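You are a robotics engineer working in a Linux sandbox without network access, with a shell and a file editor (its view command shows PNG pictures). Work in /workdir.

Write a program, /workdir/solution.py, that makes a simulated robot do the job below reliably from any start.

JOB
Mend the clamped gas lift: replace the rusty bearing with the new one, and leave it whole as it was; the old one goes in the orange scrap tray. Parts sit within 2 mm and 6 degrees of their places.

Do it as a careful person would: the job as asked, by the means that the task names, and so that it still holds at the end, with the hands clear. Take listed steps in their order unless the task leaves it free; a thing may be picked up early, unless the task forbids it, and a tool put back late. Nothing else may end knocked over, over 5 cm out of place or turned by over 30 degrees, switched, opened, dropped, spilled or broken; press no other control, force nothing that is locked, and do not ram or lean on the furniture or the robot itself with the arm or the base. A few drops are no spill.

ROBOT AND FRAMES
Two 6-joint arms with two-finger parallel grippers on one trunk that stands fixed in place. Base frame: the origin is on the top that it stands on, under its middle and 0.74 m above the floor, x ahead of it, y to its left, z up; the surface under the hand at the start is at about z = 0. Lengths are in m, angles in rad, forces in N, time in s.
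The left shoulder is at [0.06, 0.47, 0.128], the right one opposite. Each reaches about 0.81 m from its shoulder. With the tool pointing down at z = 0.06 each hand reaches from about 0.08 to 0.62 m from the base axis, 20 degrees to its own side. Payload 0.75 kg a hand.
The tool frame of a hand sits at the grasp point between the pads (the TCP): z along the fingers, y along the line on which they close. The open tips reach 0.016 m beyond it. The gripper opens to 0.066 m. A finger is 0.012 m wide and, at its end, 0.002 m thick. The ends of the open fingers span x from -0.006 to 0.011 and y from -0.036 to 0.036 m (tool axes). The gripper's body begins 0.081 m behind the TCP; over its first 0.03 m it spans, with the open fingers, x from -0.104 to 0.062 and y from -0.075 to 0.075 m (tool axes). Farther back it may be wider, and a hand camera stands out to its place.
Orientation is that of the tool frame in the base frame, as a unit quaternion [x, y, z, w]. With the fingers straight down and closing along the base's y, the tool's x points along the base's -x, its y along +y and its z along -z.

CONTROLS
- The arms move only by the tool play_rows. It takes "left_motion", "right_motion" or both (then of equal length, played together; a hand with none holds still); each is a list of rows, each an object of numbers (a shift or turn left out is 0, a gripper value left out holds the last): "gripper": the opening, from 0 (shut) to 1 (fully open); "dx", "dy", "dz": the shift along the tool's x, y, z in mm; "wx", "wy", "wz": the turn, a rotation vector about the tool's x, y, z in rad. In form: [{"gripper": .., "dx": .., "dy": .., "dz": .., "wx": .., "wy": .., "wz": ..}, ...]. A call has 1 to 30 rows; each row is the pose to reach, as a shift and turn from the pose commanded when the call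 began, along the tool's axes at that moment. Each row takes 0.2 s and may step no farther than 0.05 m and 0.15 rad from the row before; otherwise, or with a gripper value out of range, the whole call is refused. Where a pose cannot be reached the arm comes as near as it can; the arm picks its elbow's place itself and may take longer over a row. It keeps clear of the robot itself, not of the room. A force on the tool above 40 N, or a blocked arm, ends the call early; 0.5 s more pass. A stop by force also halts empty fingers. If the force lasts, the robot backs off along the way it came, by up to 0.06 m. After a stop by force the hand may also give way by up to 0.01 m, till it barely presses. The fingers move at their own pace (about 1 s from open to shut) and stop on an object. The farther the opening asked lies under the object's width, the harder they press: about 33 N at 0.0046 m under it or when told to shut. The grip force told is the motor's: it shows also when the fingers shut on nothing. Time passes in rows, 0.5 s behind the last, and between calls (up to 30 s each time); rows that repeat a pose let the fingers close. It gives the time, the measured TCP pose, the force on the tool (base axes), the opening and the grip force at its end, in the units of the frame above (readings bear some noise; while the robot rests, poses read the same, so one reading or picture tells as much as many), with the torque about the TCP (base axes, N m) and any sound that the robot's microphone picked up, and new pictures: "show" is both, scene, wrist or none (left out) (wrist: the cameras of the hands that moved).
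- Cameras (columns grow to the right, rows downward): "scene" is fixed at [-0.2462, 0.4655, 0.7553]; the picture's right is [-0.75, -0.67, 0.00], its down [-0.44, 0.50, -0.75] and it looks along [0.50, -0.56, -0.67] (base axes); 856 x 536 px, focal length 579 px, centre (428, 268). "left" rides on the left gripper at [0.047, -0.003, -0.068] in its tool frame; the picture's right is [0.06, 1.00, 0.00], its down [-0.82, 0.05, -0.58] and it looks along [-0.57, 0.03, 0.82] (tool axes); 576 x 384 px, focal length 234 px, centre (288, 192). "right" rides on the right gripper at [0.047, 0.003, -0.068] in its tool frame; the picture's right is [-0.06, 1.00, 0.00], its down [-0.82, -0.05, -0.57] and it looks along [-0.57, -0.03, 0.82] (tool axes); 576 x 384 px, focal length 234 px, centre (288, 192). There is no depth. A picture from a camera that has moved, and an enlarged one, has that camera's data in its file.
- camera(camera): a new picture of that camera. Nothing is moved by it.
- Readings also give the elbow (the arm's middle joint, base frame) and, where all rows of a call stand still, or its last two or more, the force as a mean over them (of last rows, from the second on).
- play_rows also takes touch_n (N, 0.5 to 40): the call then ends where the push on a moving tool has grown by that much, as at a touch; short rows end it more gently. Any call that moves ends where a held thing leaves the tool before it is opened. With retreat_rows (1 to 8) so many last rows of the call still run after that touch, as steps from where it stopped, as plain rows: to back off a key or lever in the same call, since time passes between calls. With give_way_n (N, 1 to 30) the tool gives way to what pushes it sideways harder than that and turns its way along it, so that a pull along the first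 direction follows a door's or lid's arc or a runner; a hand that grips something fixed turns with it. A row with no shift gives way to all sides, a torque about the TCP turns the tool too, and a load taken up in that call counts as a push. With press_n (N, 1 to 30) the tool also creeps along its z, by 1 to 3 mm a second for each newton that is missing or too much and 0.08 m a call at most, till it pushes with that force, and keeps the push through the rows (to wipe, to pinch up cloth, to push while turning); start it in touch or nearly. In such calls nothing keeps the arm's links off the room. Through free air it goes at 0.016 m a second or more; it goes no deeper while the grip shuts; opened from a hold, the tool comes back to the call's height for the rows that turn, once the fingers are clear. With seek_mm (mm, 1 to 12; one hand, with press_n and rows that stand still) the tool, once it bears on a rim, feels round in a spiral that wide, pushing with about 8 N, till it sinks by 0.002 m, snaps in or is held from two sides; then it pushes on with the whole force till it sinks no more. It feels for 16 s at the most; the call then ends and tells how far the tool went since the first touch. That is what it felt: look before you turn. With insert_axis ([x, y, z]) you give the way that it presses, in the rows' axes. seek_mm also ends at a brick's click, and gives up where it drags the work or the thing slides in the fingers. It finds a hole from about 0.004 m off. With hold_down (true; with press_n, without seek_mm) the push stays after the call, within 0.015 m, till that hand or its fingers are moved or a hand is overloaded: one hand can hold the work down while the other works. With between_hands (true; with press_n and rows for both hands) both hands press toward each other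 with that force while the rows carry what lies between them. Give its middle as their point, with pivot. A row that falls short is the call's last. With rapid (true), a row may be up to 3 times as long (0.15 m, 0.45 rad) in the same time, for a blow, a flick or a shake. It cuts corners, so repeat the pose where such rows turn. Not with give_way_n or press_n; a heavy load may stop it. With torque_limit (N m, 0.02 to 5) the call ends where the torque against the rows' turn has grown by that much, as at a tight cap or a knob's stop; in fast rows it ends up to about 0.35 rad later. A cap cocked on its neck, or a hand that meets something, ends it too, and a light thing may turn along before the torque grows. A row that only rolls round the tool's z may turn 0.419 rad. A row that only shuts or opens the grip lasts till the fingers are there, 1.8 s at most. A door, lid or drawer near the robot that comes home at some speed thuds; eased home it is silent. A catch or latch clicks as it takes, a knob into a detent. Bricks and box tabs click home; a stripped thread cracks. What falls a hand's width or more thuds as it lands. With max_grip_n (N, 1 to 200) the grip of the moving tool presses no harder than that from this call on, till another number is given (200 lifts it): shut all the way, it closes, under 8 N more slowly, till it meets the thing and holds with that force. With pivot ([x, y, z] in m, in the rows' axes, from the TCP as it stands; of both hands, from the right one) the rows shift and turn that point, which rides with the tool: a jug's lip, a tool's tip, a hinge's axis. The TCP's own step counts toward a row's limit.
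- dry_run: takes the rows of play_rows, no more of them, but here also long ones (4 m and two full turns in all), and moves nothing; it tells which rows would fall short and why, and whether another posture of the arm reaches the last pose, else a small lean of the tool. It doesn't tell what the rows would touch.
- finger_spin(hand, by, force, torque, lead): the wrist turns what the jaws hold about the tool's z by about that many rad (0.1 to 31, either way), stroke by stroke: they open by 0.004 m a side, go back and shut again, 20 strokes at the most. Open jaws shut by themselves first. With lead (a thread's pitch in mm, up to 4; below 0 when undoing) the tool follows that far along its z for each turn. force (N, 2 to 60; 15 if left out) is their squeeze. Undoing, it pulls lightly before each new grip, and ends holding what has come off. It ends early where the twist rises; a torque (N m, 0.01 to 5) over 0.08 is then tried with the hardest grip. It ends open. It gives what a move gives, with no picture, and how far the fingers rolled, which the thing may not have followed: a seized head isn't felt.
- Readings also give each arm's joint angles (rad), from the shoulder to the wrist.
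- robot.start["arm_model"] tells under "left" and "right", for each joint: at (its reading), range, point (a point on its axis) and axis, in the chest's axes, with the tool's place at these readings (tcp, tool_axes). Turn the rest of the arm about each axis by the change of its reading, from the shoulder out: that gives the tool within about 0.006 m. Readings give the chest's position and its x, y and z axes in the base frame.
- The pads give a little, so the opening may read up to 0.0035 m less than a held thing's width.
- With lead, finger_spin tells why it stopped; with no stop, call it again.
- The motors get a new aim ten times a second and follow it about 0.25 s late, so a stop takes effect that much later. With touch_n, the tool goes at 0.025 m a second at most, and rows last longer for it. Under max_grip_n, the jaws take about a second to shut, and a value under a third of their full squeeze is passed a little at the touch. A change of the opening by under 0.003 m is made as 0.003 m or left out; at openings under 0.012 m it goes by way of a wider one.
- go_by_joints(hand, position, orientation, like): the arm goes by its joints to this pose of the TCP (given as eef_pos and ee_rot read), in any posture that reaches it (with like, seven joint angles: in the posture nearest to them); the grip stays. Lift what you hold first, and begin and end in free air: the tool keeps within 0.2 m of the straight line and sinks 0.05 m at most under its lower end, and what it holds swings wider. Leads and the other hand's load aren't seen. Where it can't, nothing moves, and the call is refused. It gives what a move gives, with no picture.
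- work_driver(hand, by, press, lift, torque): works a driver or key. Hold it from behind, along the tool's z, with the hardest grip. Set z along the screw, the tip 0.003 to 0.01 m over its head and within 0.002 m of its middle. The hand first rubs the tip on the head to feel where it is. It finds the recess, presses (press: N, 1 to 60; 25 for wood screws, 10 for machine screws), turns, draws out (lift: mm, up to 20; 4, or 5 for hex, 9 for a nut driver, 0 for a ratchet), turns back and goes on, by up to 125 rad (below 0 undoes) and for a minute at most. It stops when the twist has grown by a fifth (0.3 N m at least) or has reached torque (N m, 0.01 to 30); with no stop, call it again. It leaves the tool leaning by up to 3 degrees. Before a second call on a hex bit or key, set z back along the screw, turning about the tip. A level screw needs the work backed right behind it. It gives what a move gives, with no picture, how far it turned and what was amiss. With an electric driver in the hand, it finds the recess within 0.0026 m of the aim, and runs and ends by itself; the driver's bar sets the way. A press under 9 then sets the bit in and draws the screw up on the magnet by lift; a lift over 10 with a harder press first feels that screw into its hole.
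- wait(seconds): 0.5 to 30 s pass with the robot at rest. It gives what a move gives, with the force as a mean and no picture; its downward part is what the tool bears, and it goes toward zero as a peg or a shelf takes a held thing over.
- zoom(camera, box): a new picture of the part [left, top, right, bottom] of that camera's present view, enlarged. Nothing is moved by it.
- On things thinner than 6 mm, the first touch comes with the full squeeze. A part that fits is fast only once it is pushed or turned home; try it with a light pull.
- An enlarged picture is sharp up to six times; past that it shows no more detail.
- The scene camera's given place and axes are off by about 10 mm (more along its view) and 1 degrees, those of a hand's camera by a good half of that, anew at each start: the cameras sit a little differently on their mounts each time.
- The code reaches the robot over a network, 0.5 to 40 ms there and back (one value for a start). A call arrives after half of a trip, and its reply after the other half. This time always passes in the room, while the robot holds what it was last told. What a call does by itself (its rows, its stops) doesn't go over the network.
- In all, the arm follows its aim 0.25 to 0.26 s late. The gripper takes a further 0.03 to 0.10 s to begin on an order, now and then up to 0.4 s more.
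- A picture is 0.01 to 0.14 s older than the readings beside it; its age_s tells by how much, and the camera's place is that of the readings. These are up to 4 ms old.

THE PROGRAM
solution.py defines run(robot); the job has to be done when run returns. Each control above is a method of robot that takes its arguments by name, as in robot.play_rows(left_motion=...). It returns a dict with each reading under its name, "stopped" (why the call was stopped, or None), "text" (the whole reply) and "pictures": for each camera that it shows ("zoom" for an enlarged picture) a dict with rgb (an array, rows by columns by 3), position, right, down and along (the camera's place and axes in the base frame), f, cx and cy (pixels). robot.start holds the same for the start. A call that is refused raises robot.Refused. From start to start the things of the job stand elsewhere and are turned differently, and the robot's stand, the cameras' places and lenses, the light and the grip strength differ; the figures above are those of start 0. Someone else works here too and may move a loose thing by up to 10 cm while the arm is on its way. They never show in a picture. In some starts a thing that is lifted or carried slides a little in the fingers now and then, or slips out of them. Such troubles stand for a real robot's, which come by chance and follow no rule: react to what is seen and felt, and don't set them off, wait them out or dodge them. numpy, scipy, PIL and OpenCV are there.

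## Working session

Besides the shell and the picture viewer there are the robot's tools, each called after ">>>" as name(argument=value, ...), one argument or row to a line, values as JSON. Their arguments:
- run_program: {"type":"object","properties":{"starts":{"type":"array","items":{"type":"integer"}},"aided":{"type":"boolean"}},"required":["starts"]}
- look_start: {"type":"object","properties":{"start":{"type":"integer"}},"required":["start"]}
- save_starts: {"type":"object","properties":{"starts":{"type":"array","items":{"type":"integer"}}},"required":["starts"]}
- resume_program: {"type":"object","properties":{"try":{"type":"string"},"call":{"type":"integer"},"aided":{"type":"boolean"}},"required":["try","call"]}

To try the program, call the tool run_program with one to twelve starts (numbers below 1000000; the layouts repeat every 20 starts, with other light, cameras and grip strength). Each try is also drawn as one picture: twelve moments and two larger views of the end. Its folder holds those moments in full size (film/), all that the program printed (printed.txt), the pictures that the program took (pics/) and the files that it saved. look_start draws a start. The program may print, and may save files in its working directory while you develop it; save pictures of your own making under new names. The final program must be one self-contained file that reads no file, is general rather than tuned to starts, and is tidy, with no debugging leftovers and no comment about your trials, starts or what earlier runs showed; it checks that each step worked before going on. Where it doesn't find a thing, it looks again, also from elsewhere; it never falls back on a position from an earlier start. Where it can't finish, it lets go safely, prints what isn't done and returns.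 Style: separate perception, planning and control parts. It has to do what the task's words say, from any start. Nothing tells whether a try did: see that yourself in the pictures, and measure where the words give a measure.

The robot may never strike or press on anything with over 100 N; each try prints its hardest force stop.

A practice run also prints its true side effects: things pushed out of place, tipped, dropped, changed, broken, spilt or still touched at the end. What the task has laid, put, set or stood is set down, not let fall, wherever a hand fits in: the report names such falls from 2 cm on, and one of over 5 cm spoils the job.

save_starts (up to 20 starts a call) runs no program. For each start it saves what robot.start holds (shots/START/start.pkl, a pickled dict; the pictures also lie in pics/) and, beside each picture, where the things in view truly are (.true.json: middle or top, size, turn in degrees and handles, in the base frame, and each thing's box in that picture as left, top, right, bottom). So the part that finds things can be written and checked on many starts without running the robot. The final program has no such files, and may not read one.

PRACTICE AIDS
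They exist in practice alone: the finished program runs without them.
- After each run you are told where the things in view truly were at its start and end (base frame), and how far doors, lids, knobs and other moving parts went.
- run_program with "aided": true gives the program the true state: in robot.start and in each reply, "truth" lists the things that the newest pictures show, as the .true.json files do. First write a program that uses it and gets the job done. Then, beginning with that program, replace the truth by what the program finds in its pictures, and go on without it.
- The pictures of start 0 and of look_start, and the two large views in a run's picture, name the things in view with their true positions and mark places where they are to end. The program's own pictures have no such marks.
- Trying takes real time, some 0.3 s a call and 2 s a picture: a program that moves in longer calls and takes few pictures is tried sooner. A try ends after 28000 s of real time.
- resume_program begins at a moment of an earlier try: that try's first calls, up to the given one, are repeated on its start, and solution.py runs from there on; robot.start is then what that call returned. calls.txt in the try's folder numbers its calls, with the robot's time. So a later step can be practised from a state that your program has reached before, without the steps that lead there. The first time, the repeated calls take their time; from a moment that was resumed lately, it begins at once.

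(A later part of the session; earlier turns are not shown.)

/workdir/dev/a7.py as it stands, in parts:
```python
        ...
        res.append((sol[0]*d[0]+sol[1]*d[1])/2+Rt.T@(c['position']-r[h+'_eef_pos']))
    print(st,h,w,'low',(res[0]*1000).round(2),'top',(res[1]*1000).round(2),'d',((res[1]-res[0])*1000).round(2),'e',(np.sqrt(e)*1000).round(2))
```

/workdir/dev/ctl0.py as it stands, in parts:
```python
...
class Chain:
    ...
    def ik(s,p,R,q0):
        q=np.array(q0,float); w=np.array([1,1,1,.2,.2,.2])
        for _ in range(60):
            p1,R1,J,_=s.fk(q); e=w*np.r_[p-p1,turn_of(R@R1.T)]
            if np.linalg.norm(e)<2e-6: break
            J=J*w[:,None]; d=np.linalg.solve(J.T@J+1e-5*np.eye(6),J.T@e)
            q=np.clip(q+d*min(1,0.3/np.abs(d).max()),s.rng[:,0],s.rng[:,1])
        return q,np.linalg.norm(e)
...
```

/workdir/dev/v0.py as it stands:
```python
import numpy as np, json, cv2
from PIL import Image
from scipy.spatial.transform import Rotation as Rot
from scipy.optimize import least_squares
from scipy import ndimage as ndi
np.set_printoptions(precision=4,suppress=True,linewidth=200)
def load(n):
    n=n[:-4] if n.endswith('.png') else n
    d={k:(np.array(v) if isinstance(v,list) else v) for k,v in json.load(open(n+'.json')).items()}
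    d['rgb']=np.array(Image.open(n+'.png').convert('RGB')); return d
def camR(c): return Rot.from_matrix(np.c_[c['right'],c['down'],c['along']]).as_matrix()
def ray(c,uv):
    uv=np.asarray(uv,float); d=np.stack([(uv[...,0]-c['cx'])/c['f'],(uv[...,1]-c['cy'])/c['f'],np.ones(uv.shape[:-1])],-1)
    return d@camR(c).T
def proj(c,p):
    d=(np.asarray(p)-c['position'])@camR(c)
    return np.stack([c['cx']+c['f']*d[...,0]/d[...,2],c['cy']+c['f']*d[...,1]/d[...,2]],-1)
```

```bash
cd /workdir/dev; cat > a8.py <<'E'
exec(open('lib0.py').read()); exec(open('ctl0.py').read())
import glob
log,am,st,c0=pickle.load(open(sorted(glob.glob('/workdir/runs/*/log.pkl'))[-1],'rb'))
C=Chain(am['right'],np.array(st['chest position']))
M=lambda c:Rot.from_matrix(np.c_[c['right'],c['down'],c['along']]).as_matrix()
cR=Rot.from_quat(log[0][3]['right_ee_rot']).as_matrix().T@M(log[0][4])
f=lambda v,p='%6.1f':' '.join(p%x for x in v)
q0=None
for tag,cp,cRr,r,c in log:
    R=M(c)@cR.T; p=np.array(r['right_eef_pos']); qr=np.array(r['right_joint angles'])[C.k]
    q,_=C.ik(p,R,qr); qc,_=C.ik(cp,cRr,qr)
    if q0 is None: q0,qc0,p0,cp0,qr0=q,qc,p,cp,qr
    print('%4s %6.1f'%(tag,r['t']),'cmd',f((cp-cp0)*1e3,'%5.2f'),'| p',f((p-p0)*1e3,'%4.1f'),'| qc',f((qc-qc0)*1e3,'%4.1f'),'| q',f((q-q0)*1e3,'%4.1f'),'| qr',f((qr-qr0)*1e3,'%2.0f'))
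E
python3 a8.py | cut -c1-150 | awk 'NR<=49 || NR%1==0' | head -125
```

```text
   w   23.2 cmd  0.00  0.00  0.00 | p  0.0  0.0  0.0 | qc  0.0  0.0  0.0  0.0  0.0  0.0 | q  0.0  0.0  0.0  0.0  0.0  0.0 | qr  0  0  0  0  0  0
 tan   38.5 cmd -0.23  0.10  0.00 | p -0.1  0.4 -0.3 | qc  0.7 -0.1  0.1 -0.3 -0.2  0.7 | q  0.4  1.2 -0.5  0.6 -0.4  0.2 | qr  2  0  0  0  0  0
 tan   53.9 cmd -0.46  0.21  0.00 | p -0.1  0.4 -0.5 | qc  1.4 -0.2  0.2 -0.7 -0.4  1.4 | q  0.2  1.4 -0.1  1.1 -0.6  0.3 | qr  2  2  0  0  0  0
 tan   69.2 cmd -0.68  0.31  0.00 | p -0.1  0.5 -0.7 | qc  2.0 -0.2  0.3 -1.0 -0.5  2.1 | q  0.2  1.9 -0.2  1.4 -0.6  0.3 | qr  2  2  0  0  0  2
 tan   84.5 cmd -0.91  0.41  0.00 | p -0.2  0.6 -0.8 | qc  2.7 -0.3  0.4 -1.3 -0.7  2.9 | q  0.5  2.2 -0.3  1.4 -0.6  0.7 | qr  2  2  0  2  0  2
 tan   99.8 cmd -1.14  0.52  0.00 | p -0.8  0.9 -0.9 | qc  3.4 -0.4  0.5 -1.6 -0.9  3.6 | q  2.2  2.2  0.1  1.0 -1.1  3.1 | qr  3  2 -2  0  0  4
 tan  115.1 cmd -1.37  0.62  0.00 | p -0.9  0.9 -0.8 | qc  4.1 -0.5  0.6 -2.0 -1.0  4.3 | q  2.4  2.2 -0.3  0.9 -0.5  3.2 | qr  3  2 -2  0  0  4
 tan  130.4 cmd -1.59  0.72  0.00 | p -1.0  0.9 -0.8 | qc  4.7 -0.5  0.7 -2.3 -1.2  5.0 | q  2.6  2.1 -0.2  0.7 -0.5  3.3 | qr  3  2 -2  0  0  4
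 tan  145.7 cmd -1.82  0.82  0.00 | p -1.7  1.3 -0.3 | qc  5.4 -0.6  0.7 -2.6 -1.4  5.7 | q  4.8  2.1 -2.0 -0.5  0.6  7.1 | qr  5  2 -2  0  0  7
 tan  161.1 cmd -1.59  0.72  0.00 | p -1.8  1.3 -0.2 | qc  4.7 -0.5  0.7 -2.3 -1.2  5.0 | q  5.1  2.0 -2.1 -0.8  0.8  7.1 | qr  5  2 -4  0  1  7
 tan  176.4 cmd -1.37  0.62  0.00 | p -1.9  1.3 -0.2 | qc  4.1 -0.5  0.6 -2.0 -1.0  4.3 | q  5.4  1.8 -2.0 -1.0  0.8  7.1 | qr  5  2 -4 -2  1  7
 tan  191.7 cmd -1.14  0.52  0.00 | p -2.0  1.4 -0.1 | qc  3.4 -0.4  0.5 -1.6 -0.9  3.6 | q  5.8  2.0 -2.6 -1.4  1.2  7.5 | qr  7  2 -4 -2  1  7
 tan  207.0 cmd -0.91  0.41  0.00 | p -1.7  1.5 -0.3 | qc  2.7 -0.3  0.4 -1.3 -0.7  2.9 | q  5.2  2.6 -2.5 -1.0  0.4  7.3 | qr  5  2 -4 -2  0  7
 tan  222.3 cmd -0.68  0.31  0.00 | p -1.6  1.3 -0.6 | qc  2.0 -0.2  0.3 -1.0 -0.5  2.1 | q  4.7  2.5 -1.5 -0.7  0.2  7.2 | qr  5  2 -2  0  0  7
 tan  237.6 cmd -0.46  0.21  0.00 | p -1.6  1.3 -0.7 | qc  1.4 -0.2  0.2 -0.7 -0.4  1.4 | q  4.7  2.5 -1.1 -0.7 -0.2  7.4 | qr  5  2 -2  0  0  7
 tan  253.0 cmd -0.23  0.10  0.00 | p -1.1  0.8 -1.0 | qc  0.7 -0.1  0.1 -0.3 -0.2  0.7 | q  2.9  1.9  0.4  0.3 -0.5  5.0 | qr  3  2  0  0  0  5
 tan  268.3 cmd  0.00  0.00  0.00 | p -1.0  0.7 -0.8 | qc  0.0 -0.0  0.0 -0.0 -0.0  0.0 | q  2.5  1.7  0.1  0.5 -0.0  5.0 | qr  3  2  0  0  0  5
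 rad  283.6 cmd  0.10  0.23  0.00 | p -0.8  0.8 -0.8 | qc  0.1  0.8 -1.0 -0.1  0.2  0.1 | q  2.1  1.8  0.2  0.8 -1.0  5.0 | qr  2  2 -2  0  0  5
 rad  298.9 cmd  0.21  0.46  0.00 | p -0.6  0.9 -1.0 | qc  0.1  1.7 -2.1 -0.1  0.4  0.2 | q  1.7  2.3  0.4  1.3 -1.8  4.6 | qr  2  2 -2  2 -2  5
 rad  314.2 cmd  0.31  0.68  0.00 | p -0.5  0.9 -1.1 | qc  0.2  2.5 -3.1 -0.2  0.5  0.4 | q  1.4  2.5  0.4  1.5 -1.9  4.5 | qr  2  4 -2  2 -2  4
 rad  329.5 cmd  0.41  0.91  0.00 | p  0.4  1.5 -0.3 | qc  0.2  3.4 -4.2 -0.2  0.7  0.5 | q  1.2  5.5 -6.1 -1.1  1.0  4.2 | qr  2  5 -6 -2  0  5
 rad  344.9 cmd  0.52  1.14  0.00 | p  0.4  1.8 -0.5 | qc  0.3  4.2 -5.2 -0.3  0.9  0.6 | q  1.8  6.8 -7.3 -1.7  1.5  4.3 | qr  3  5 -7 -2  1  5
 rad  360.2 cmd  0.62  1.37  0.00 | p  0.3  1.9 -0.7 | qc  0.4  5.1 -6.3 -0.3  1.1  0.7 | q  2.2  7.1 -7.1 -1.9  1.3  4.3 | qr  3  7 -7 -3  1  5
 rad  375.5 cmd  0.72  1.59  0.00 | p  0.3  2.0 -0.6 | qc  0.4  5.9 -7.3 -0.4  1.2  0.8 | q  2.3  8.0 -8.8 -2.1  2.9  4.5 | qr  3  7 -9 -3  3  5
 rad  390.8 cmd  0.82  1.82  0.00 | p  0.8  2.4  0.1 | qc  0.5  6.8 -8.3 -0.4  1.4  0.9 | q  1.7  9.7 -13.1 -2.3  5.0  4.7 | qr  3  9 -12 -3  5  5
 rad  406.1 cmd  0.72  1.59  0.00 | p  1.0  2.4  0.1 | qc  0.4  5.9 -7.3 -0.4  1.2  0.8 | q  1.3 10.2 -13.9 -2.1  5.7  4.6 | qr  2  9 -12 -3  5  5
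 rad  421.4 cmd  0.62  1.37  0.00 | p  0.8  2.4 -0.3 | qc  0.4  5.1 -6.3 -0.3  1.1  0.7 | q  1.8 10.4 -13.0 -2.5  5.3  4.8 | qr  3  9 -12 -3  5  5
 rad  436.7 cmd  0.52  1.14  0.00 | p  0.7  2.4 -0.4 | qc  0.3  4.2 -5.2 -0.3  0.9  0.6 | q  2.1 10.3 -12.6 -2.7  5.2  4.9 | qr  3  9 -12 -3  5  5
 rad  452.0 cmd  0.41  0.91  0.00 | p  0.4  2.0 -0.9 | qc  0.2  3.4 -4.2 -0.2  0.7  0.5 | q  2.3  9.0 -9.5 -2.8  4.0  5.3 | qr  3  9 -11 -3  5  5
 rad  467.4 cmd  0.31  0.68  0.00 | p  0.5  1.8 -1.1 | qc  0.2  2.5 -3.1 -0.2  0.5  0.4 | q  1.8  8.6 -8.5 -2.5  3.6  5.2 | qr  2  9 -9 -3  3  5
 rad  482.7 cmd  0.21  0.46  0.00 | p  0.0  1.3 -1.6 | qc  0.1  1.7 -2.1 -0.1  0.4  0.2 | q  2.3  7.1 -5.2 -2.7  3.2  5.1 | qr  3  7 -6 -3  3  5
 rad  498.0 cmd  0.10  0.23  0.00 | p -0.2  1.2 -1.4 | qc  0.1  0.8 -1.0 -0.1  0.2  0.1 | q  2.6  6.2 -4.7 -2.8  3.0  5.3 | qr  3  5 -6 -3  3  5
 rad  513.3 cmd  0.00  0.00  0.00 | p -0.3  1.1 -1.2 | qc  0.0 -0.0  0.0 -0.0 -0.0  0.0 | q  2.7  5.5 -4.3 -2.8  2.8  5.2 | qr  3  5 -6 -3  3  5
   z  528.6 cmd  0.00  0.00  0.25 | p -0.5  1.2 -1.1 | qc  0.0  0.0 -0.9 -0.1  0.8  0.2 | q  3.4  5.0 -3.9 -3.2  2.1  5.8 | qr  3  5 -6 -3  3  5
   z  543.9 cmd  0.00  0.00  0.50 | p -0.5  1.2 -1.0 | qc  0.0  0.1 -1.8 -0.2  1.6  0.4 | q  3.4  4.9 -4.1 -3.2  2.2  5.8 | qr  3  4 -6 -3  3  5
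   z  559.2 cmd  0.00  0.00  0.75 | p -0.6  1.2 -0.9 | qc  0.0  0.1 -2.7 -0.3  2.5  0.7 | q  3.6  4.7 -4.1 -3.3  2.2  6.1 | qr  3  4 -6 -3  3  5
   z  574.6 cmd  0.00  0.00  1.00 | p -0.6  1.2 -0.9 | qc  0.0  0.2 -3.5 -0.4  3.3  0.9 | q  3.6  4.6 -4.0 -3.3  2.1  6.1 | qr  3  4 -6 -3  3  7
   z  589.9 cmd  0.00  0.00  1.25 | p -0.5  1.0 -0.7 | qc  0.0  0.2 -4.4 -0.4  4.1  1.1 | q  3.1  4.3 -4.2 -3.1  2.9  6.0 | qr  3  4 -6 -3  3  5
   z  605.2 cmd  0.00  0.00  1.50 | p -0.4  0.6  0.3 | qc  0.0  0.3 -5.3 -0.5  4.9  1.3 | q  2.2  3.8 -7.1 -2.8  7.0  5.7 | qr  3  4 -7 -3  7  5
   z  620.5 cmd  0.00  0.00  1.75 | p -0.3  0.5  0.6 | qc  0.0  0.3 -6.2 -0.6  5.7  1.5 | q  1.8  3.6 -7.8 -2.8  7.8  5.7 | qr  3  4 -9 -3  8  7
   z  635.8 cmd  0.00  0.00  2.00 | p -0.2  0.5  0.7 | qc  0.0  0.3 -7.1 -0.7  6.6  1.7 | q  1.6  3.8 -8.4 -2.7  8.3  5.7 | qr  2  4 -9 -3  8  7
   z  651.1 cmd  0.00  0.00  1.75 | p -0.2  0.4  0.7 | qc  0.0  0.3 -6.2 -0.6  5.7  1.5 | q  1.5  3.5 -8.1 -2.7  8.3  5.7 | qr  2  4 -9 -3  8  7
   z  666.5 cmd  0.00  0.00  1.50 | p -0.2  0.4  0.7 | qc  0.0  0.3 -5.3 -0.5  4.9  1.3 | q  1.5  3.5 -8.1 -2.7  8.3  5.9 | qr  2  4 -9 -3  8  7
   z  681.8 cmd  0.00  0.00  1.25 | p -0.4  0.3  0.1 | qc  0.0  0.2 -4.4 -0.4  4.1  1.1 | q  1.9  3.1 -5.7 -2.9  6.7  6.0 | qr  3  4 -6 -3  7  7
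   z  697.1 cmd  0.00  0.00  1.00 | p -0.5  0.4  0.0 | qc  0.0  0.2 -3.5 -0.4  3.3  0.9 | q  2.3  3.1 -5.3 -3.0  6.0  6.1 | qr  3  2 -6 -3  7  7
   z  712.4 cmd  0.00  0.00  0.75 | p -0.5  0.4  0.0 | qc  0.0  0.1 -2.7 -0.3  2.5  0.7 | q  2.3  2.9 -5.0 -3.0  5.6  6.0 | qr  3  2 -6 -3  5  7
   z  727.7 cmd  0.00  0.00  0.50 | p -0.4  0.8 -0.1 | qc  0.0  0.1 -1.8 -0.2  1.6  0.4 | q  2.6  3.7 -5.4 -3.1  4.3  6.0 | qr  3  4 -6 -3  5  7
   z  743.0 cmd  0.00  0.00  0.25 | p -0.3  0.8 -0.7 | qc  0.0  0.0 -0.9 -0.1  0.8  0.2 | q  2.4  4.0 -3.8 -2.9  2.9  5.7 | qr  3  4 -6 -3  3  7
   z  758.3 cmd  0.00  0.00  0.00 | p -0.2  0.7 -1.0 | qc  0.0 -0.0  0.0 -0.0 -0.0  0.0 | q  2.0  4.0 -3.0 -2.6  2.4  5.6 | qr  3  4 -4 -3  3  7
  j0  759.1 cmd -1.68  0.76 -0.00 | p -0.5  0.9 -1.0 | qc  4.0 -0.0  0.0  0.0 -0.0 -0.0 | q  2.9  3.9 -2.6 -2.6  1.6  5.7 | qr  3  4 -4 -3  3  7
  j0  760.2 cmd -1.68  0.76 -0.00 | p -1.2  1.0 -0.8 | qc  4.0 -0.0  0.0  0.0 -0.0 -0.0 | q  4.4  3.2 -2.4 -3.0  2.0  7.4 | qr  5  4 -4 -3  1  7
  j0  761.8 cmd -1.68  0.76 -0.00 | p -1.2  1.0 -0.9 | qc  4.0 -0.0  0.0  0.0 -0.0 -0.0 | q  4.5  3.1 -2.1 -3.1  1.6  7.3 | qr  5  4 -4 -3  1  7
  j0  764.4 cmd -1.68  0.76 -0.00 | p -1.3  1.0 -1.0 | qc  4.0 -0.0  0.0  0.0 -0.0 -0.0 | q  4.7  3.1 -1.8 -3.1  1.5  7.2 | qr  5  4 -4 -3  1  7
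  j0  769.0 cmd -1.68  0.76 -0.00 | p -1.4  1.1 -1.2 | qc  4.0 -0.0  0.0  0.0 -0.0 -0.0 | q  5.1  3.2 -1.3 -3.4  0.9  7.3 | qr  5  4 -2 -3  1  7
  j0  777.5 cmd -1.68  0.76 -0.00 | p -1.6  1.1 -1.3 | qc  4.0 -0.0  0.0  0.0 -0.0 -0.0 | q  5.7  2.8 -0.4 -3.8  0.2  7.5 | qr  5  4 -2 -3  0  7
  j0  778.3 cmd  1.68 -0.76 -0.00 | p  0.2  0.4 -1.2 | qc -4.0 -0.0  0.0  0.0 -0.0 -0.0 | q  1.5  3.1 -1.1 -3.8  0.5  5.4 | qr  2  4 -2 -3  0  5
  j0  779.4 cmd  1.68 -0.76 -0.00 | p  0.7  0.2 -1.4 | qc -4.0 -0.0  0.0  0.0 -0.0 -0.0 | q -0.1  3.3 -0.6 -2.7  0.0  3.5 | qr  0  4 -2 -3  1  4
  j0  781.0 cmd  1.68 -0.76 -0.00 | p  0.8  0.1 -1.4 | qc -4.0 -0.0  0.0  0.0 -0.0 -0.0 | q -0.5  3.2 -0.5 -2.4  0.2  3.2 | qr  0  4 -2 -3  1  4
  j0  783.5 cmd  1.68 -0.76 -0.00 | p  0.8  0.1 -1.3 | qc -4.0 -0.0  0.0  0.0 -0.0 -0.0 | q -0.5  3.3 -0.9 -2.3  0.7  3.3 | qr  0  4 -2 -3  1  4
  j0  788.1 cmd  1.68 -0.76 -0.00 | p  0.8  0.0 -1.3 | qc -4.0 -0.0  0.0  0.0 -0.0 -0.0 | q -0.8  3.1 -0.7 -2.0  0.9  3.2 | qr  0  4 -2 -2  1  4
  j0  796.7 cmd  1.68 -0.76 -0.00 | p  0.9 -0.1 -1.2 | qc -4.0 -0.0  0.0  0.0 -0.0 -0.0 | q -1.3  3.1 -1.1 -1.4  1.7  3.1 | qr  0  4 -2 -2  3  4
  j1  797.5 cmd  0.27  0.48 -1.84 | p  1.2  0.3 -1.0 | qc -0.0  4.0  0.0  0.0 -0.0 -0.0 | q -1.3  2.7 -0.2 -1.4 -2.3  2.6 | qr  0  4 -2 -2  0  4
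  j1  798.6 cmd  0.27  0.48 -1.84 | p  1.4  0.7 -1.0 | qc -0.0  4.0  0.0  0.0 -0.0 -0.0 | q -1.2  3.6 -1.2 -1.5 -3.2  2.8 | qr  0  4 -2 -2 -2  4
  j1  800.1 cmd  0.27  0.48 -1.84 | p  1.3  0.7 -1.3 | qc -0.0  4.0  0.0  0.0 -0.0 -0.0 | q -0.9  3.8 -0.5 -1.6 -3.6  2.9 | qr  0  4 -2 -2 -4  4
  j1  802.7 cmd  0.27  0.48 -1.84 | p  1.2  0.4 -1.5 | qc -0.0  4.0  0.0  0.0 -0.0 -0.0 | q -1.3  3.3  0.6 -1.0 -3.1  2.6 | qr  0  4  0 -2 -4  4
  j1  807.3 cmd  0.27  0.48 -1.84 | p  1.0  0.4 -2.0 | qc -0.0  4.0  0.0  0.0 -0.0 -0.0 | q -0.9  3.4  1.8 -1.1 -3.6  2.7 | qr  0  4  1 -2 -4  4
  j1  815.9 cmd  0.27  0.48 -1.84 | p  0.6  0.6 -2.6 | qc -0.0  4.0  0.0  0.0 -0.0 -0.0 | q  0.2  3.9  2.9 -1.4 -4.4  3.4 | qr  0  4  1 -2 -4  4
  j1  816.6 cmd -0.28 -0.49  1.83 | p -0.4 -0.7 -3.3 | qc -0.0 -4.0  0.0  0.0 -0.0 -0.0 | q  0.5  3.7  3.0 -1.8  4.3  3.3 | qr  0  4  1 -2  5  4
  j1  817.7 cmd -0.28 -0.49  1.83 | p -0.3 -0.7 -3.0 | qc -0.0 -4.0  0.0  0.0 -0.0 -0.0 | q  0.2  3.6  2.3 -1.6  4.6  3.0 | qr  0  4  1 -2  5  4
  j1  819.3 cmd -0.28 -0.49  1.83 | p -0.1 -0.5 -2.5 | qc -0.0 -4.0  0.0  0.0 -0.0 -0.0 | q -0.1  4.1  0.3 -1.4  5.3  2.9 | qr  2  4  0 -2  5  4
  j1  821.9 cmd -0.28 -0.49  1.83 | p  0.0 -0.3 -1.9 | qc -0.0 -4.0  0.0  0.0 -0.0 -0.0 | q -0.0  4.2 -1.5 -1.4  5.9  2.8 | qr  2  4 -2 -2  5  4
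  j1  826.5 cmd -0.28 -0.49  1.83 | p -0.1 -0.5 -1.2 | qc -0.0 -4.0  0.0  0.0 -0.0 -0.0 | q -0.0  2.7 -1.7 -1.6  6.2  2.7 | qr  2  4 -4 -2  7  4
  j1  835.1 cmd -0.28 -0.49  1.83 | p -0.1 -0.1 -0.4 | qc -0.0 -4.0  0.0  0.0 -0.0 -0.0 | q  0.6  3.0 -4.2 -2.1  6.7  3.6 | qr  2  2 -6 -2  7  4
  j2  835.8 cmd -0.32 -0.56 -1.56 | p  0.5  0.4 -1.5 | qc -0.0 -0.0  4.0  0.0 -0.0 -0.0 | q  0.3  2.8  0.8 -1.9 -2.1  3.4 | qr  2  2  0 -2 -2  4
  j2  836.9 cmd -0.32 -0.56 -1.56 | p  0.4  0.4 -1.7 | qc -0.0 -0.0  4.0  0.0 -0.0 -0.0 | q  0.6  2.8  1.4 -2.0 -2.4  3.6 | qr  2  2  0 -2 -2  4
  j2  838.5 cmd -0.32 -0.56 -1.56 | p  0.3  0.3 -1.9 | qc -0.0 -0.0  4.0  0.0 -0.0 -0.0 | q  0.6  2.6  2.2 -2.0 -2.5  3.7 | qr  2  2  1 -2 -2  4
  j2  841.1 cmd -0.32 -0.56 -1.56 | p  0.2  0.1 -2.2 | qc -0.0 -0.0  4.0  0.0 -0.0 -0.0 | q  0.6  2.3  3.3 -1.9 -2.6  3.5 | qr  2  2  1 -2 -2  4
  j2  845.7 cmd -0.32 -0.56 -1.56 | p  0.1 -0.1 -2.5 | qc -0.0 -0.0  4.0  0.0 -0.0 -0.0 | q  0.5  1.9  4.6 -1.8 -2.7  3.2 | qr  2  2  3 -2 -4  4
  j2  854.2 cmd -0.32 -0.56 -1.56 | p -0.1 -0.1 -2.9 | qc -0.0 -0.0  4.0  0.0 -0.0 -0.0 | q  0.8  1.8  6.0 -1.4 -3.7  3.0 | qr  2  2  5 -2 -4  4
  j2  855.0 cmd  0.31  0.55  1.56 | p -0.4 -0.3 -1.4 | qc -0.0 -0.0 -4.0  0.0 -0.0 -0.0 | q  0.8  2.2 -0.0 -1.5  4.0  3.1 | qr  2  2  0 -2  5  4
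  j2  856.1 cmd  0.31  0.55  1.56 | p -0.4  0.0 -0.6 | qc -0.0 -0.0 -4.0  0.0 -0.0 -0.0 | q  1.3  2.3 -2.4 -1.9  4.7  4.2 | qr  2  2 -2 -2  5  4
  j2  857.7 cmd  0.31  0.55  1.56 | p -0.4  0.1 -0.3 | qc -0.0 -0.0 -4.0  0.0 -0.0 -0.0 | q  1.4  2.2 -3.1 -2.0  4.8  4.3 | qr  2  2 -4 -2  5  4
  j2  860.3 cmd  0.31  0.55  1.56 | p  0.0  0.3  0.1 | qc -0.0 -0.0 -4.0  0.0 -0.0 -0.0 | q  0.8  3.0 -5.2 -1.7  5.4  3.3 | qr  2  2 -6 -2  5  4
  j2  864.8 cmd  0.31  0.55  1.56 | p  0.2  0.6  0.5 | qc -0.0 -0.0 -4.0  0.0 -0.0 -0.0 | q  0.8  3.7 -7.2 -1.9  5.7  3.3 | qr  2  2 -7 -2  5  4
  j2  873.4 cmd  0.31  0.55  1.56 | p  0.0  0.8  0.7 | qc -0.0 -0.0 -4.0  0.0 -0.0 -0.0 | q  1.4  3.8 -7.9 -2.0  5.9  3.9 | qr  2  4 -9 -3  7  4
  j3  874.2 cmd -0.62  0.34  0.17 | p -0.3  1.0  0.7 | qc -0.0 -0.0  0.0  4.0 -0.0 -0.0 | q  2.2  3.7 -7.6 -2.0  5.2  6.0 | qr  3  4 -9 -3  5  7
  j3  875.3 cmd -0.62  0.34  0.17 | p -0.4  1.0  0.6 | qc -0.0 -0.0  0.0  4.0 -0.0 -0.0 | q  2.5  3.7 -7.3 -2.2  5.1  6.2 | qr  3  4 -9 -3  5  7
  j3  876.9 cmd -0.62  0.34  0.17 | p -0.4  1.0  0.4 | qc -0.0 -0.0  0.0  4.0 -0.0 -0.0 | q  2.5  3.8 -6.8 -2.1  4.8  6.1 | qr  3  4 -9 -3  5  7
  j3  879.5 cmd -0.62  0.34  0.17 | p -0.3  1.0  0.0 | qc -0.0 -0.0  0.0  4.0 -0.0 -0.0 | q  2.4  4.0 -5.8 -2.2  3.8  5.3 | qr  3  4 -7 -3  5  7
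  j3  884.0 cmd -0.62  0.34  0.17 | p -0.4  1.0 -0.3 | qc -0.0 -0.0  0.0  4.0 -0.0 -0.0 | q  2.7  4.1 -5.1 -2.5  3.3  5.4 | qr  3  4 -7 -3  3  7
  j3  892.6 cmd -0.62  0.34  0.17 | p -0.7  1.2 -0.4 | qc -0.0 -0.0  0.0  4.0 -0.0 -0.0 | q  3.8  4.4 -5.3 -3.4  3.4  6.7 | qr  5  4 -6 -3  3  7
  j3  893.4 cmd  0.62 -0.34 -0.17 | p -0.7  1.2 -0.4 | qc -0.0 -0.0  0.0 -4.0 -0.0 -0.0 | q  3.8  4.4 -5.3 -3.4  3.4  6.7 | qr  5  4 -6 -3  3  7
  j3  894.5 cmd  0.62 -0.34 -0.17 | p -0.7  1.2 -0.5 | qc -0.0 -0.0  0.0 -4.0 -0.0 -0.0 | q  3.8  4.5 -5.1 -3.4  3.2  6.7 | qr  5  4 -6 -3  3  7
  j3  896.1 cmd  0.62 -0.34 -0.17 | p -0.7  1.1 -0.6 | qc -0.0 -0.0  0.0 -4.0 -0.0 -0.0 | q  3.7  4.3 -4.6 -3.3  3.2  6.6 | qr  3  4 -6 -3  3  7
  j3  898.6 cmd  0.62 -0.34 -0.17 | p -0.7  1.1 -0.7 | qc -0.0 -0.0  0.0 -4.0 -0.0 -0.0 | q  3.7  4.4 -4.4 -3.3  3.0  6.7 | qr  3  4 -4 -3  3  7
  j3  903.2 cmd  0.62 -0.34 -0.17 | p -0.7  1.0 -0.9 | qc -0.0 -0.0  0.0 -4.0 -0.0 -0.0 | q  3.6  4.2 -3.6 -3.3  2.6  6.7 | qr  3  4 -4 -3  3  7
  j3  911.8 cmd  0.62 -0.34 -0.17 | p -0.6  0.8 -1.1 | qc -0.0 -0.0  0.0 -4.0 -0.0 -0.0 | q  3.1  3.6 -2.2 -2.9  1.8  6.3 | qr  3  4 -4 -3  1  7
  j4  912.6 cmd -0.42 -0.58 -0.35 | p -0.6  0.9 -1.2 | qc -0.0 -0.0  0.0  0.0  4.0 -0.0 | q  3.3  3.6 -1.7 -3.1  0.8  6.6 | qr  3  4 -4 -3  1  7
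  j4  913.7 cmd -0.42 -0.58 -0.35 | p -0.6  0.8 -1.3 | qc -0.0 -0.0  0.0  0.0  4.0 -0.0 | q  3.1  3.5 -1.3 -3.0  0.8  6.5 | qr  3  4 -2 -3  1  7
  j4  915.2 cmd -0.42 -0.58 -0.35 | p -0.7  0.7 -1.5 | qc -0.0 -0.0  0.0  0.0  4.0 -0.0 | q  3.3  3.2 -0.4 -3.1  0.5  6.6 | qr  3  4 -2 -3  1  7
  j4  917.8 cmd -0.42 -0.58 -0.35 | p -0.9  0.6 -1.8 | qc -0.0 -0.0  0.0  0.0  4.0 -0.0 | q  3.5  2.8  1.0 -2.9 -0.2  6.4 | qr  3  2  0 -3  0  7
  j4  922.4 cmd -0.42 -0.58 -0.35 | p -1.1  0.5 -2.1 | qc -0.0 -0.0  0.0  0.0  4.0 -0.0 | q  3.8  2.4  2.4 -3.1 -0.7  6.6 | qr  3  2  1 -3  0  7
  j4  931.0 cmd -0.42 -0.58 -0.35 | p -1.3  0.3 -2.3 | qc -0.0 -0.0  0.0  0.0  4.0 -0.0 | q  4.0  1.6  4.1 -3.1 -1.5  6.5 | qr  5  2  3 -3  0  7
  j4  931.8 cmd  0.42  0.58  0.35 | p -1.2  0.3 -1.7 | qc -0.0 -0.0  0.0  0.0 -4.0 -0.0 | q  3.8  1.4  2.5 -3.0 -0.3  6.2 | qr  5  2  1 -3  0  7
  j4  932.8 cmd  0.42  0.58  0.35 | p -1.2  0.5 -1.4 | qc -0.0 -0.0  0.0  0.0 -4.0 -0.0 | q  4.0  1.7  1.2 -3.1  0.1  6.6 | qr  5  2  0 -3  1  7
  j4  934.4 cmd  0.42  0.58  0.35 | p -0.8  0.5 -1.3 | qc -0.0 -0.0  0.0  0.0 -4.0 -0.0 | q  2.9  2.1  0.7 -2.2  0.0  5.1 | qr  3  2 -2 -3  1  7
  j4  937.0 cmd  0.42  0.58  0.35 | p -0.7  0.7 -0.9 | qc -0.0 -0.0  0.0  0.0 -4.0 -0.0 | q  2.9  2.4 -0.9 -2.2  0.5  5.3 | qr  3  2 -2 -3  1  7
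  j4  941.6 cmd  0.42  0.58  0.35 | p -0.6  1.1 -0.6 | qc -0.0 -0.0  0.0  0.0 -4.0 -0.0 | q  3.4  3.6 -3.3 -2.8  1.3  6.1 | qr  3  4 -4 -3  1  7
  j4  950.1 cmd  0.42  0.58  0.35 | p -0.4  1.3 -0.3 | qc -0.0 -0.0  0.0  0.0 -4.0 -0.0 | q  3.2  4.3 -5.1 -2.8  1.9  6.1 | qr  3  4 -6 -3  3  7
  j5  950.9 cmd -0.00 -0.00 -0.00 | p -0.4  1.3 -0.3 | qc -0.0 -0.0  0.0  0.0 -0.0  4.0 | q  3.2  4.3 -5.1 -2.8  2.0  6.1 | qr  3  4 -6 -3  3  7
  j5  952.0 cmd -0.00 -0.00 -0.00 | p -0.4  1.3 -0.4 | qc -0.0 -0.0  0.0  0.0 -0.0  4.0 | q  3.2  4.4 -4.9 -2.8  1.9  6.1 | qr  3  4 -6 -3  3  7
  j5  953.6 cmd -0.00 -0.00 -0.00 | p -0.4  1.3 -0.4 | qc -0.0 -0.0  0.0  0.0 -0.0  4.0 | q  3.2  4.6 -5.2 -2.8  2.2  6.3 | qr  3  4 -6 -3  3  7
  j5  956.2 cmd -0.00 -0.00 -0.00 | p -0.3  1.2 -0.5 | qc -0.0 -0.0  0.0  0.0 -0.0  4.0 | q  2.8  4.6 -4.9 -2.6  2.2  5.9 | qr  3  4 -6 -3  3  7
  j5  960.7 cmd -0.00 -0.00 -0.00 | p -0.3  1.2 -0.7 | qc -0.0 -0.0  0.0  0.0 -0.0  4.0 | q  2.8  4.8 -4.7 -2.7  2.2  6.0 | qr  3  4 -6 -3  3  7
  j5  969.3 cmd -0.00 -0.00 -0.00 | p -0.5  1.1 -0.9 | qc -0.0 -0.0  0.0  0.0 -0.0  4.0 | q  3.2  4.4 -3.7 -2.9  2.0  6.1 | qr  3  4 -6 -3  3  7
  j5  970.1 cmd  0.00  0.00  0.00 | p -0.5  1.1 -0.9 | qc -0.0 -0.0  0.0  0.0 -0.0 -4.0 | q  3.2  4.5 -3.7 -2.9  2.1  6.1 | qr  3  4 -6 -3  3  7
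  j5  971.2 cmd  0.00  0.00  0.00 | p -0.5  1.1 -1.0 | qc -0.0 -0.0  0.0  0.0 -0.0 -4.0 | q  3.2  4.5 -3.4 -2.9  1.7  6.1 | qr  3  4 -6 -3  3  7
  j5  972.7 cmd  0.00  0.00  0.00 | p -0.5  1.1 -1.0 | qc -0.0 -0.0  0.0  0.0 -0.0 -4.0 | q  3.2  4.5 -3.5 -2.9  1.8  6.1 | qr  3  4 -6 -3  3  7
  j5  975.3 cmd  0.00  0.00  0.00 | p -0.5  1.1 -1.0 | qc -0.0 -0.0  0.0  0.0 -0.0 -4.0 | q  3.2  4.5 -3.5 -2.9  1.9  6.0 | qr  3  4 -4 -3  3  7
  j5  979.9 cmd  0.00  0.00  0.00 | p -0.6  1.1 -1.1 | qc -0.0 -0.0  0.0  0.0 -0.0 -4.0 | q  3.4  4.4 -3.0 -3.0  1.5  6.1 | qr  3  4 -4 -3  1  7
  j5  988.5 cmd  0.00  0.00  0.00 | p -0.6  1.2 -1.1 | qc -0.0 -0.0  0.0  0.0 -0.0 -4.0 | q  3.6  4.7 -3.4 -3.1  1.6  6.2 | qr  3  4 -4 -3  1  7
```

```bash
cd /workdir/src; cat > 10_base.py <<'E'
import cv2
import numpy as np
from scipy import ndimage
from scipy.spatial.transform import Rotation

MM = 1e-3
UP = np.array([0.0, 0.0, 1.0])


def turn(vector):
    """The rotation matrix of a rotation vector."""
    return cv2.Rodrigues(np.asarray(vector, float))[0]


def turn_of(matrix):
    """The rotation vector of a rotation matrix."""
    return Rotation.from_matrix(matrix).as_rotvec()


def unit(vectors):
    return vectors / np.linalg.norm(vectors, axis=-1, keepdims=True)


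def at_height(point, z):
    return np.array([point[0], point[1], z])


def heading(azimuth):
    return np.array([np.cos(azimuth), np.sin(azimuth), 0.0])


def apart(a, b):
    """The level distance between two points."""
    return float(np.hypot(a[0] - b[0], a[1] - b[1]))


def tool_axes(azimuth, pitch):
    """Fingers pointing down, leaning by pitch toward azimuth, the camera on top."""
    z = np.sin(pitch) * heading(azimuth) - np.cos(pitch) * UP
    x = np.cos(pitch) * heading(azimuth) + np.sin(pitch) * UP
    return np.column_stack([x, np.cross(z, x), z])


def robust_solve(rows, values, noise, prior):
    """Solves rows @ x = values, discounting outliers; prior is the expected size of each x."""
    weights = np.ones(len(values))
    for spread in (8, 4, 2, 1, 1, 1):
        normal = rows.T @ (rows * weights[:, None]) + np.diag((noise / np.asarray(prior)) ** 2)
        x = np.linalg.solve(normal, rows.T @ (weights * values))
        weights = 1 / (1 + ((rows @ x - values) / (spread * noise)) ** 2) ** 2
    return x


E
cat > 20_see.py <<'E'
class View:
    """A picture, with the place and the axes of its camera in the base frame."""

    def __init__(self, picture):
        self.rgb = np.asarray(picture["rgb"], np.float32)[..., :3]
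        self.focal = float(picture["f"])
        self.middle = np.array([picture["cx"], picture["cy"]], float)
        self.position = np.array(picture["position"], float)
        self.axes = Rotation.from_matrix(
            np.column_stack([picture["right"], picture["down"], picture["along"]])).as_matrix()

    def project(self, points):
        local = (np.asarray(points) - self.position) @ self.axes
        return self.middle + self.focal * local[..., :2] / np.maximum(local[..., 2:], 1e-4)

    def ray(self, pixels):
        flat = (np.asarray(pixels, float) - self.middle) / self.focal
        return np.concatenate([flat, np.ones_like(flat[..., :1])], -1) @ self.axes.T

    def on_level(self, pixels, z):
        ray = self.ray(pixels)
        return self.position + ray * (z - self.position[2]) / ray[..., 2:]

    def shows(self, points, margin=2):
        pixels = self.project(points)
        size = np.array(self.rgb.shape[1::-1])
        return np.all((pixels > margin) & (pixels < size - margin), axis=-1)

    def pixel_size(self, point):
        return float((np.asarray(point) - self.position) @ self.axes[:, 2]) / self.focal

    def sample(self, points, blur=0.0):
        """The colours at a two-dimensional array of points."""
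        image = cv2.GaussianBlur(self.rgb, (0, 0), blur) if blur > 0.3 else self.rgb
        pixels = (self.project(points) - 0.5).astype(np.float32)
        return cv2.remap(image, pixels[..., 0], pixels[..., 1], cv2.INTER_LINEAR,
                         borderMode=cv2.BORDER_REPLICATE)


class Outline:
    """Points along an edge, each with the edge's direction and its outward normal."""

    def __init__(self, points, tangents, normals):
        self.points, self.tangents, self.normals = points, tangents, normals

    @staticmethod
    def circle(radius, count=96):
        angles = (np.arange(count) + 0.5) * 2 * np.pi / count
        normals = np.column_stack([np.cos(angles), np.sin(angles), 0 * angles])
        return Outline(radius * normals, np.cross(UP, normals), normals)

    @staticmethod
    def line(start, end, normal, count):
        points = np.linspace(start, end, count)
        return Outline(points, np.tile(unit(points[-1] - points[0]), (count, 1)),
                       np.tile(np.asarray(normal, float), (count, 1)))

    @staticmethod
    def rectangle(size, corner=4 * MM):
        sides = []
        for across, along in ((0, 1), (1, 0)):
            reach = np.eye(3)[along] * (size[along] / 2 - corner)
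            for normal in (np.eye(3)[across], -np.eye(3)[across]):
                middle = normal * size[across] / 2
                sides.append(Outline.line(middle - reach, middle + reach, normal, int(size[along] / (3 * MM))))
        return Outline.join(sides)

    @staticmethod
    def join(outlines):
        return Outline(*(np.concatenate([getattr(o, name) for o in outlines])
                         for name in ("points", "tangents", "normals")))

    def placed(self, position, axes=np.eye(3), scale=1.0):
        return Outline(position + scale * self.points @ axes.T, self.tangents @ axes.T, self.normals @ axes.T)


def level_grid(middle, half, step):
    offsets = np.arange(-int(half / step), int(half / step) + 1) * step
    x, y = np.meshgrid(offsets, offsets)
    return middle + np.stack([x, y, 0 * x], -1)


def edge_field(view, grid, step):
    """How edge-like each grid point is, as the cosine and sine of twice the edge's direction."""
    pixel = view.pixel_size(grid[len(grid) // 2, len(grid) // 2])
    image = np.sqrt(view.sample(grid, max(0.8, 0.7 * step / pixel)) + 10)
    dx = cv2.Sobel(image, cv2.CV_32F, 1, 0) / 8
    dy = cv2.Sobel(image, cv2.CV_32F, 0, 1) / 8
    field = np.stack([(dx * dx - dy * dy).sum(-1), 2 * (dx * dy).sum(-1)], -1)
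    strength = np.linalg.norm(field, axis=-1, keepdims=True)
    floor = max(12 * np.percentile(strength, 35), 0.004)
    gain = np.sqrt(strength) / (np.sqrt(strength) + np.sqrt(floor)) / (strength + floor)
    return (field * gain * view.shows(grid)[..., None]).astype(np.float32)


def match_outline(view, outlines, guess, search, step):
    """The best of some level outlines within search of guess: its index, its place and its score."""
    size = max(np.abs(o.points[:, :2]).max() for o in outlines) + 2 * step
    grid = level_grid(guess, size + search, step)
    field = edge_field(view, grid, step)
    half = int(size / step)
    best = (0, guess, -1.0)
    for index, outline in enumerate(outlines):
        kernel = np.zeros((2 * half + 1, 2 * half + 1, 2), np.float32)
        columns, rows = np.round(outline.points[:, :2] / step).astype(int).T + half
        nx, ny = outline.normals[:, :2].T
        np.add.at(kernel, (rows, columns), np.column_stack([nx * nx - ny * ny, 2 * nx * ny]) / len(nx))
        scores = cv2.matchTemplate(field, kernel, cv2.TM_CCORR)
        row, column = np.unravel_index(scores.argmax(), scores.shape)
        if scores[row, column] > best[2]:
            best = (index, grid[row + half, column + half], float(scores[row, column]))
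    return best


def trace_edges(view, outline, reach, darker_inside=False):
    """Looks for the edge near each point of an outline.

    Gives which points have one, and for each the normal of the plane through the camera and that
    edge, and the shift along this normal that brings the point into the plane."""
    step = 0.4 * view.pixel_size(outline.points.mean(0))
    across = np.arange(-int(reach / step) - 10, int(reach / step) + 11) * step
    lines = outline.points[:, None] + across[:, None] * outline.normals[:, None]
    colours = sum(view.sample(lines + k * step * outline.tangents[:, None]) for k in (-6, -3, 0, 3, 6)) / 5
    slope = ndimage.gaussian_filter1d(colours, 2.5, axis=1, order=1)[:, 9:-9]
    slope = slope.mean(-1) if darker_inside else np.linalg.norm(slope, axis=-1)
    peak = slope[:, 1:-1].argmax(1) + 1
    before, top, after = (slope[np.arange(len(peak)), peak + k] for k in (-1, 0, 1))
    found = (top > 0.5) & (top > before) & (top >= after) & view.shows(outline.points)
    fine = 0.5 * (before - after) / np.minimum(before - 2 * top + after, -1e-6)
    edges = outline.points + (across[9:-9][peak] + step * np.clip(fine, -1, 1))[:, None] * outline.normals
    planes = unit(np.cross(edges - view.position, outline.tangents))
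    return found, planes, ((view.position - outline.points) * planes).sum(1)


def refine_shift(view, outline, reaches, prior, darker_inside=False):
    """The shift that lays an outline on its edges, and the share of it that then lies on one."""
    shift = np.zeros(3)
    noise = 0.7 * view.pixel_size(outline.points.mean(0))
    for reach in reaches:
        found, planes, gaps = trace_edges(view, outline.placed(shift), reach, darker_inside)
        shift = robust_solve(planes[found], (gaps + planes @ shift)[found], noise, prior)
    found, _, gaps = trace_edges(view, outline.placed(shift), reaches[-1], darker_inside)
    return shift, float(np.mean(found & (np.abs(gaps) < 1.5 * noise)))


def find_circle(view, guess, radius, search, depth):
    """The middle of a level circle near guess, and how sure that is; depth is the doubt in its height."""
    distance = view.position[2] - guess[2]
    step = max(1.3 * view.pixel_size(guess), 0.12 * MM)
    count = int(radius * depth / distance / step + 0.7)
    radii = radius + step * np.arange(-count, count + 1)
    index, seen, score = match_outline(view, [Outline.circle(r, 160) for r in radii], guess, search, step)
    middle = view.position + (seen - view.position) * radius / radii[index]
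    shift, share = refine_shift(view, Outline.circle(radius).placed(middle), (2 * step, 1.5 * step),
                                (MM, MM, 0.3 * depth))
    return middle + shift, score, share


FINGER_CORNER = np.array([-5 * MM, 0.0, 16 * MM])
FINGER_TIP_WIDTH = 10 * MM
FINGER_UNDERSIDE = unit(np.array([-0.0, 0.0, -1.0]))


def finger_outline(opening):
    """The tip edge and the lower edge of both pads, in the tool frame."""
    edges = []
    for side in (-1, 1):
        corner = FINGER_CORNER + [0, side * opening / 2, 0]
        tip = np.array([FINGER_TIP_WIDTH, 0, 0])
        edges.append(Outline.line(corner + 0.1 * tip, corner + 0.9 * tip, [0, -side, 0], 20))
        edges.append(Outline.line(corner + 2 * MM * FINGER_UNDERSIDE, corner + 26 * MM * FINGER_UNDERSIDE,
                                  [0, -side, 0], 24))
    return Outline.join(edges)


def find_fingers(view, tcp, axes, opening):
    """How far the fingers are seen from where the readings put them, and the share of edges that agree."""
    outline = finger_outline(opening).placed(tcp, axes)
    steps = np.arange(-20, 21, 1.6) * MM
    shifts = np.stack(np.meshgrid(steps, steps, steps), -1).reshape(-1, 3) @ view.axes.T
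    points, normals = outline.points[::3], outline.normals[::3]
    inside, outside = (view.sample(shifts[:, None] + points + k * 1.2 * MM * normals, 2).mean(-1) for k in (-1, 1))
    contrast = np.clip((outside - inside) / (outside + inside + 1), 0, 0.4).mean(1)
    rough = shifts[contrast.argmax()]
    fine, share = refine_shift(view, outline.placed(rough), (2.5 * MM, 1.5 * MM, MM, 0.6 * MM), [0.02] * 3, True)
    return rough + fine, share


E
cd ../dev; cat > a9.py <<'E'
exec(open('../src/10_base.py').read()); exec(open('../src/20_see.py').read())
from v0 import load; import json,time
np.set_printoptions(precision=2,suppress=True)
def fits(sl):
  global FINGER_UNDERSIDE
  FINGER_UNDERSIDE=unit(np.array([sl,0,-1.])); S=[]
  for st in (0,2,3,4):
   for h in('right','left'):
    o=''
    for i in range(2):
      v=View(load(f'/workdir/runs/008_start{st}/{h}{i}')); r=json.load(open(f'/workdir/runs/008_start{st}/{h}{i}_r.json'))
      R=Rotation.from_quat(r[h+'_ee_rot']).as_matrix(); t=time.time()
      s,sh=find_fingers(v,np.array(r[h+'_eef_pos']),R,r[h+'_grip_width']); S.append(sh)
      o+=f"{(R.T@s+FINGER_CORNER)*1e3} {sh:.2f} {time.time()-t:.2f}s  "
    if verbose: print(st,h,o)
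  return np.mean(S)
verbose=False
for sl in (-.15,-.1,-.075,-.05,-.025,0,.025,.05): print(sl,fits(sl))
E
python3 a9.py
```

```text
-0.15 0.7855113636363636
-0.1 0.7514204545454546
-0.075 0.7088068181818181
-0.05 0.6647727272727273
-0.025 0.6285511363636364
0 0.5894886363636365
0.025 0.5504261363636364
0.05 0.5127840909090909
```

```bash
cd /workdir/dev; sed -i 's/^for sl in.*/for sl in (-.35,-.3,-.275,-.25,-.225,-.2,-.175): print(sl,fits(sl))/' a9.py; python3 a9.py
```

```text
-0.35 0.4815340909090909
-0.3 0.5397727272727273
-0.275 0.5745738636363638
-0.25 0.6214488636363638
-0.225 0.6839488636363635
-0.2 0.7471590909090908
-0.175 0.7933238636363636
```

```bash
cd /workdir/dev; python3 - <<'E'
s=open('a7.py').read()
s=s.replace("    print(st,h,w,","""    if i==0:
        cam=Rt.T@(c['position']-r[h+'_eef_pos']); o=[]
        for k,sy in((0,-1),(1,1)):
            P=[]
            for j in (0,2):
                d=Rt.T@ray(c,C[k][j]); P.append(cam+d*(res[0][1]+sy*w/2-cam[1])/d[1])
            o.append((P[1]-P[0])*1000)
        print(st,h,o,[round(a[0]/-a[2],3) for a in o])
    if 0: print(st,h,w,""")
exec(s)
E
sed -i 's/^for sl in.*/verbose=True; fits(-.16)/' a9.py; python3 a9.py
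```

```text
0 right [array([ -3.7674,   0.    , -24.3464]), array([ -3.2111,   0.    , -25.2659])] [np.float64(-0.155), np.float64(-0.127)]
0 left [array([ -3.1862,   0.    , -19.8025]), array([ -3.9623,   0.    , -18.725 ])] [np.float64(-0.161), np.float64(-0.212)]
2 right [array([ -3.8113,   0.    , -20.2261]), array([ -2.8917,   0.    , -21.5427])] [np.float64(-0.188), np.float64(-0.134)]
2 left [array([ -3.5598,   0.    , -23.9828]), array([ -2.2667,   0.    , -25.2357])] [np.float64(-0.148), np.float64(-0.09)]
3 right [array([ -4.1639,   0.    , -23.1043]), array([ -3.999,   0.   , -23.529])] [np.float64(-0.18), np.float64(-0.17)]
3 left [array([ -3.5133,   0.    , -22.4429]), array([ -4.0217,   0.    , -21.5276])] [np.float64(-0.157), np.float64(-0.187)]
4 right [array([ -4.0428,   0.    , -22.098 ]), array([ -4.0803,   0.    , -20.7823])] [np.float64(-0.183), np.float64(-0.196)]
4 left [array([ -2.7494,   0.    , -23.0391]), array([ -3.9556,   0.    , -21.4217])] [np.float64(-0.119), np.float64(-0.185)]
0 right [-10.52   1.9   23.65] 0.90 0.09s  [-9.98  1.88 24.14] 0.80 0.07s  
0 left [-0.32  0.16  5.77] 0.78 0.07s  [-0.72 -0.04  6.26] 0.76 0.08s  
2 right [-5.8  -1.5  10.74] 0.66 0.07s  [-5.99 -1.68 11.4 ] 0.73 0.08s  
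2 left [-18.4   -2.95  24.9 ] 0.73 0.07s  [-17.26  -3.02  24.79] 0.68 0.08s  
3 right [-0.14 -1.37 19.97] 0.95 0.08s  [ 0.51 -1.34 19.63] 0.95 0.08s  
3 left [-2.26  2.48 14.88] 0.88 0.07s  [-2.18  2.36 14.66] 0.81 0.09s  
4 right [3.46 4.07 8.66] 0.83 0.08s  [4.1  4.19 8.39] 0.99 0.08s  
4 left [-3.73  4.12 14.57] 0.75 0.08s  [-3.2   4.62 14.76] 0.78 0.08s  
```

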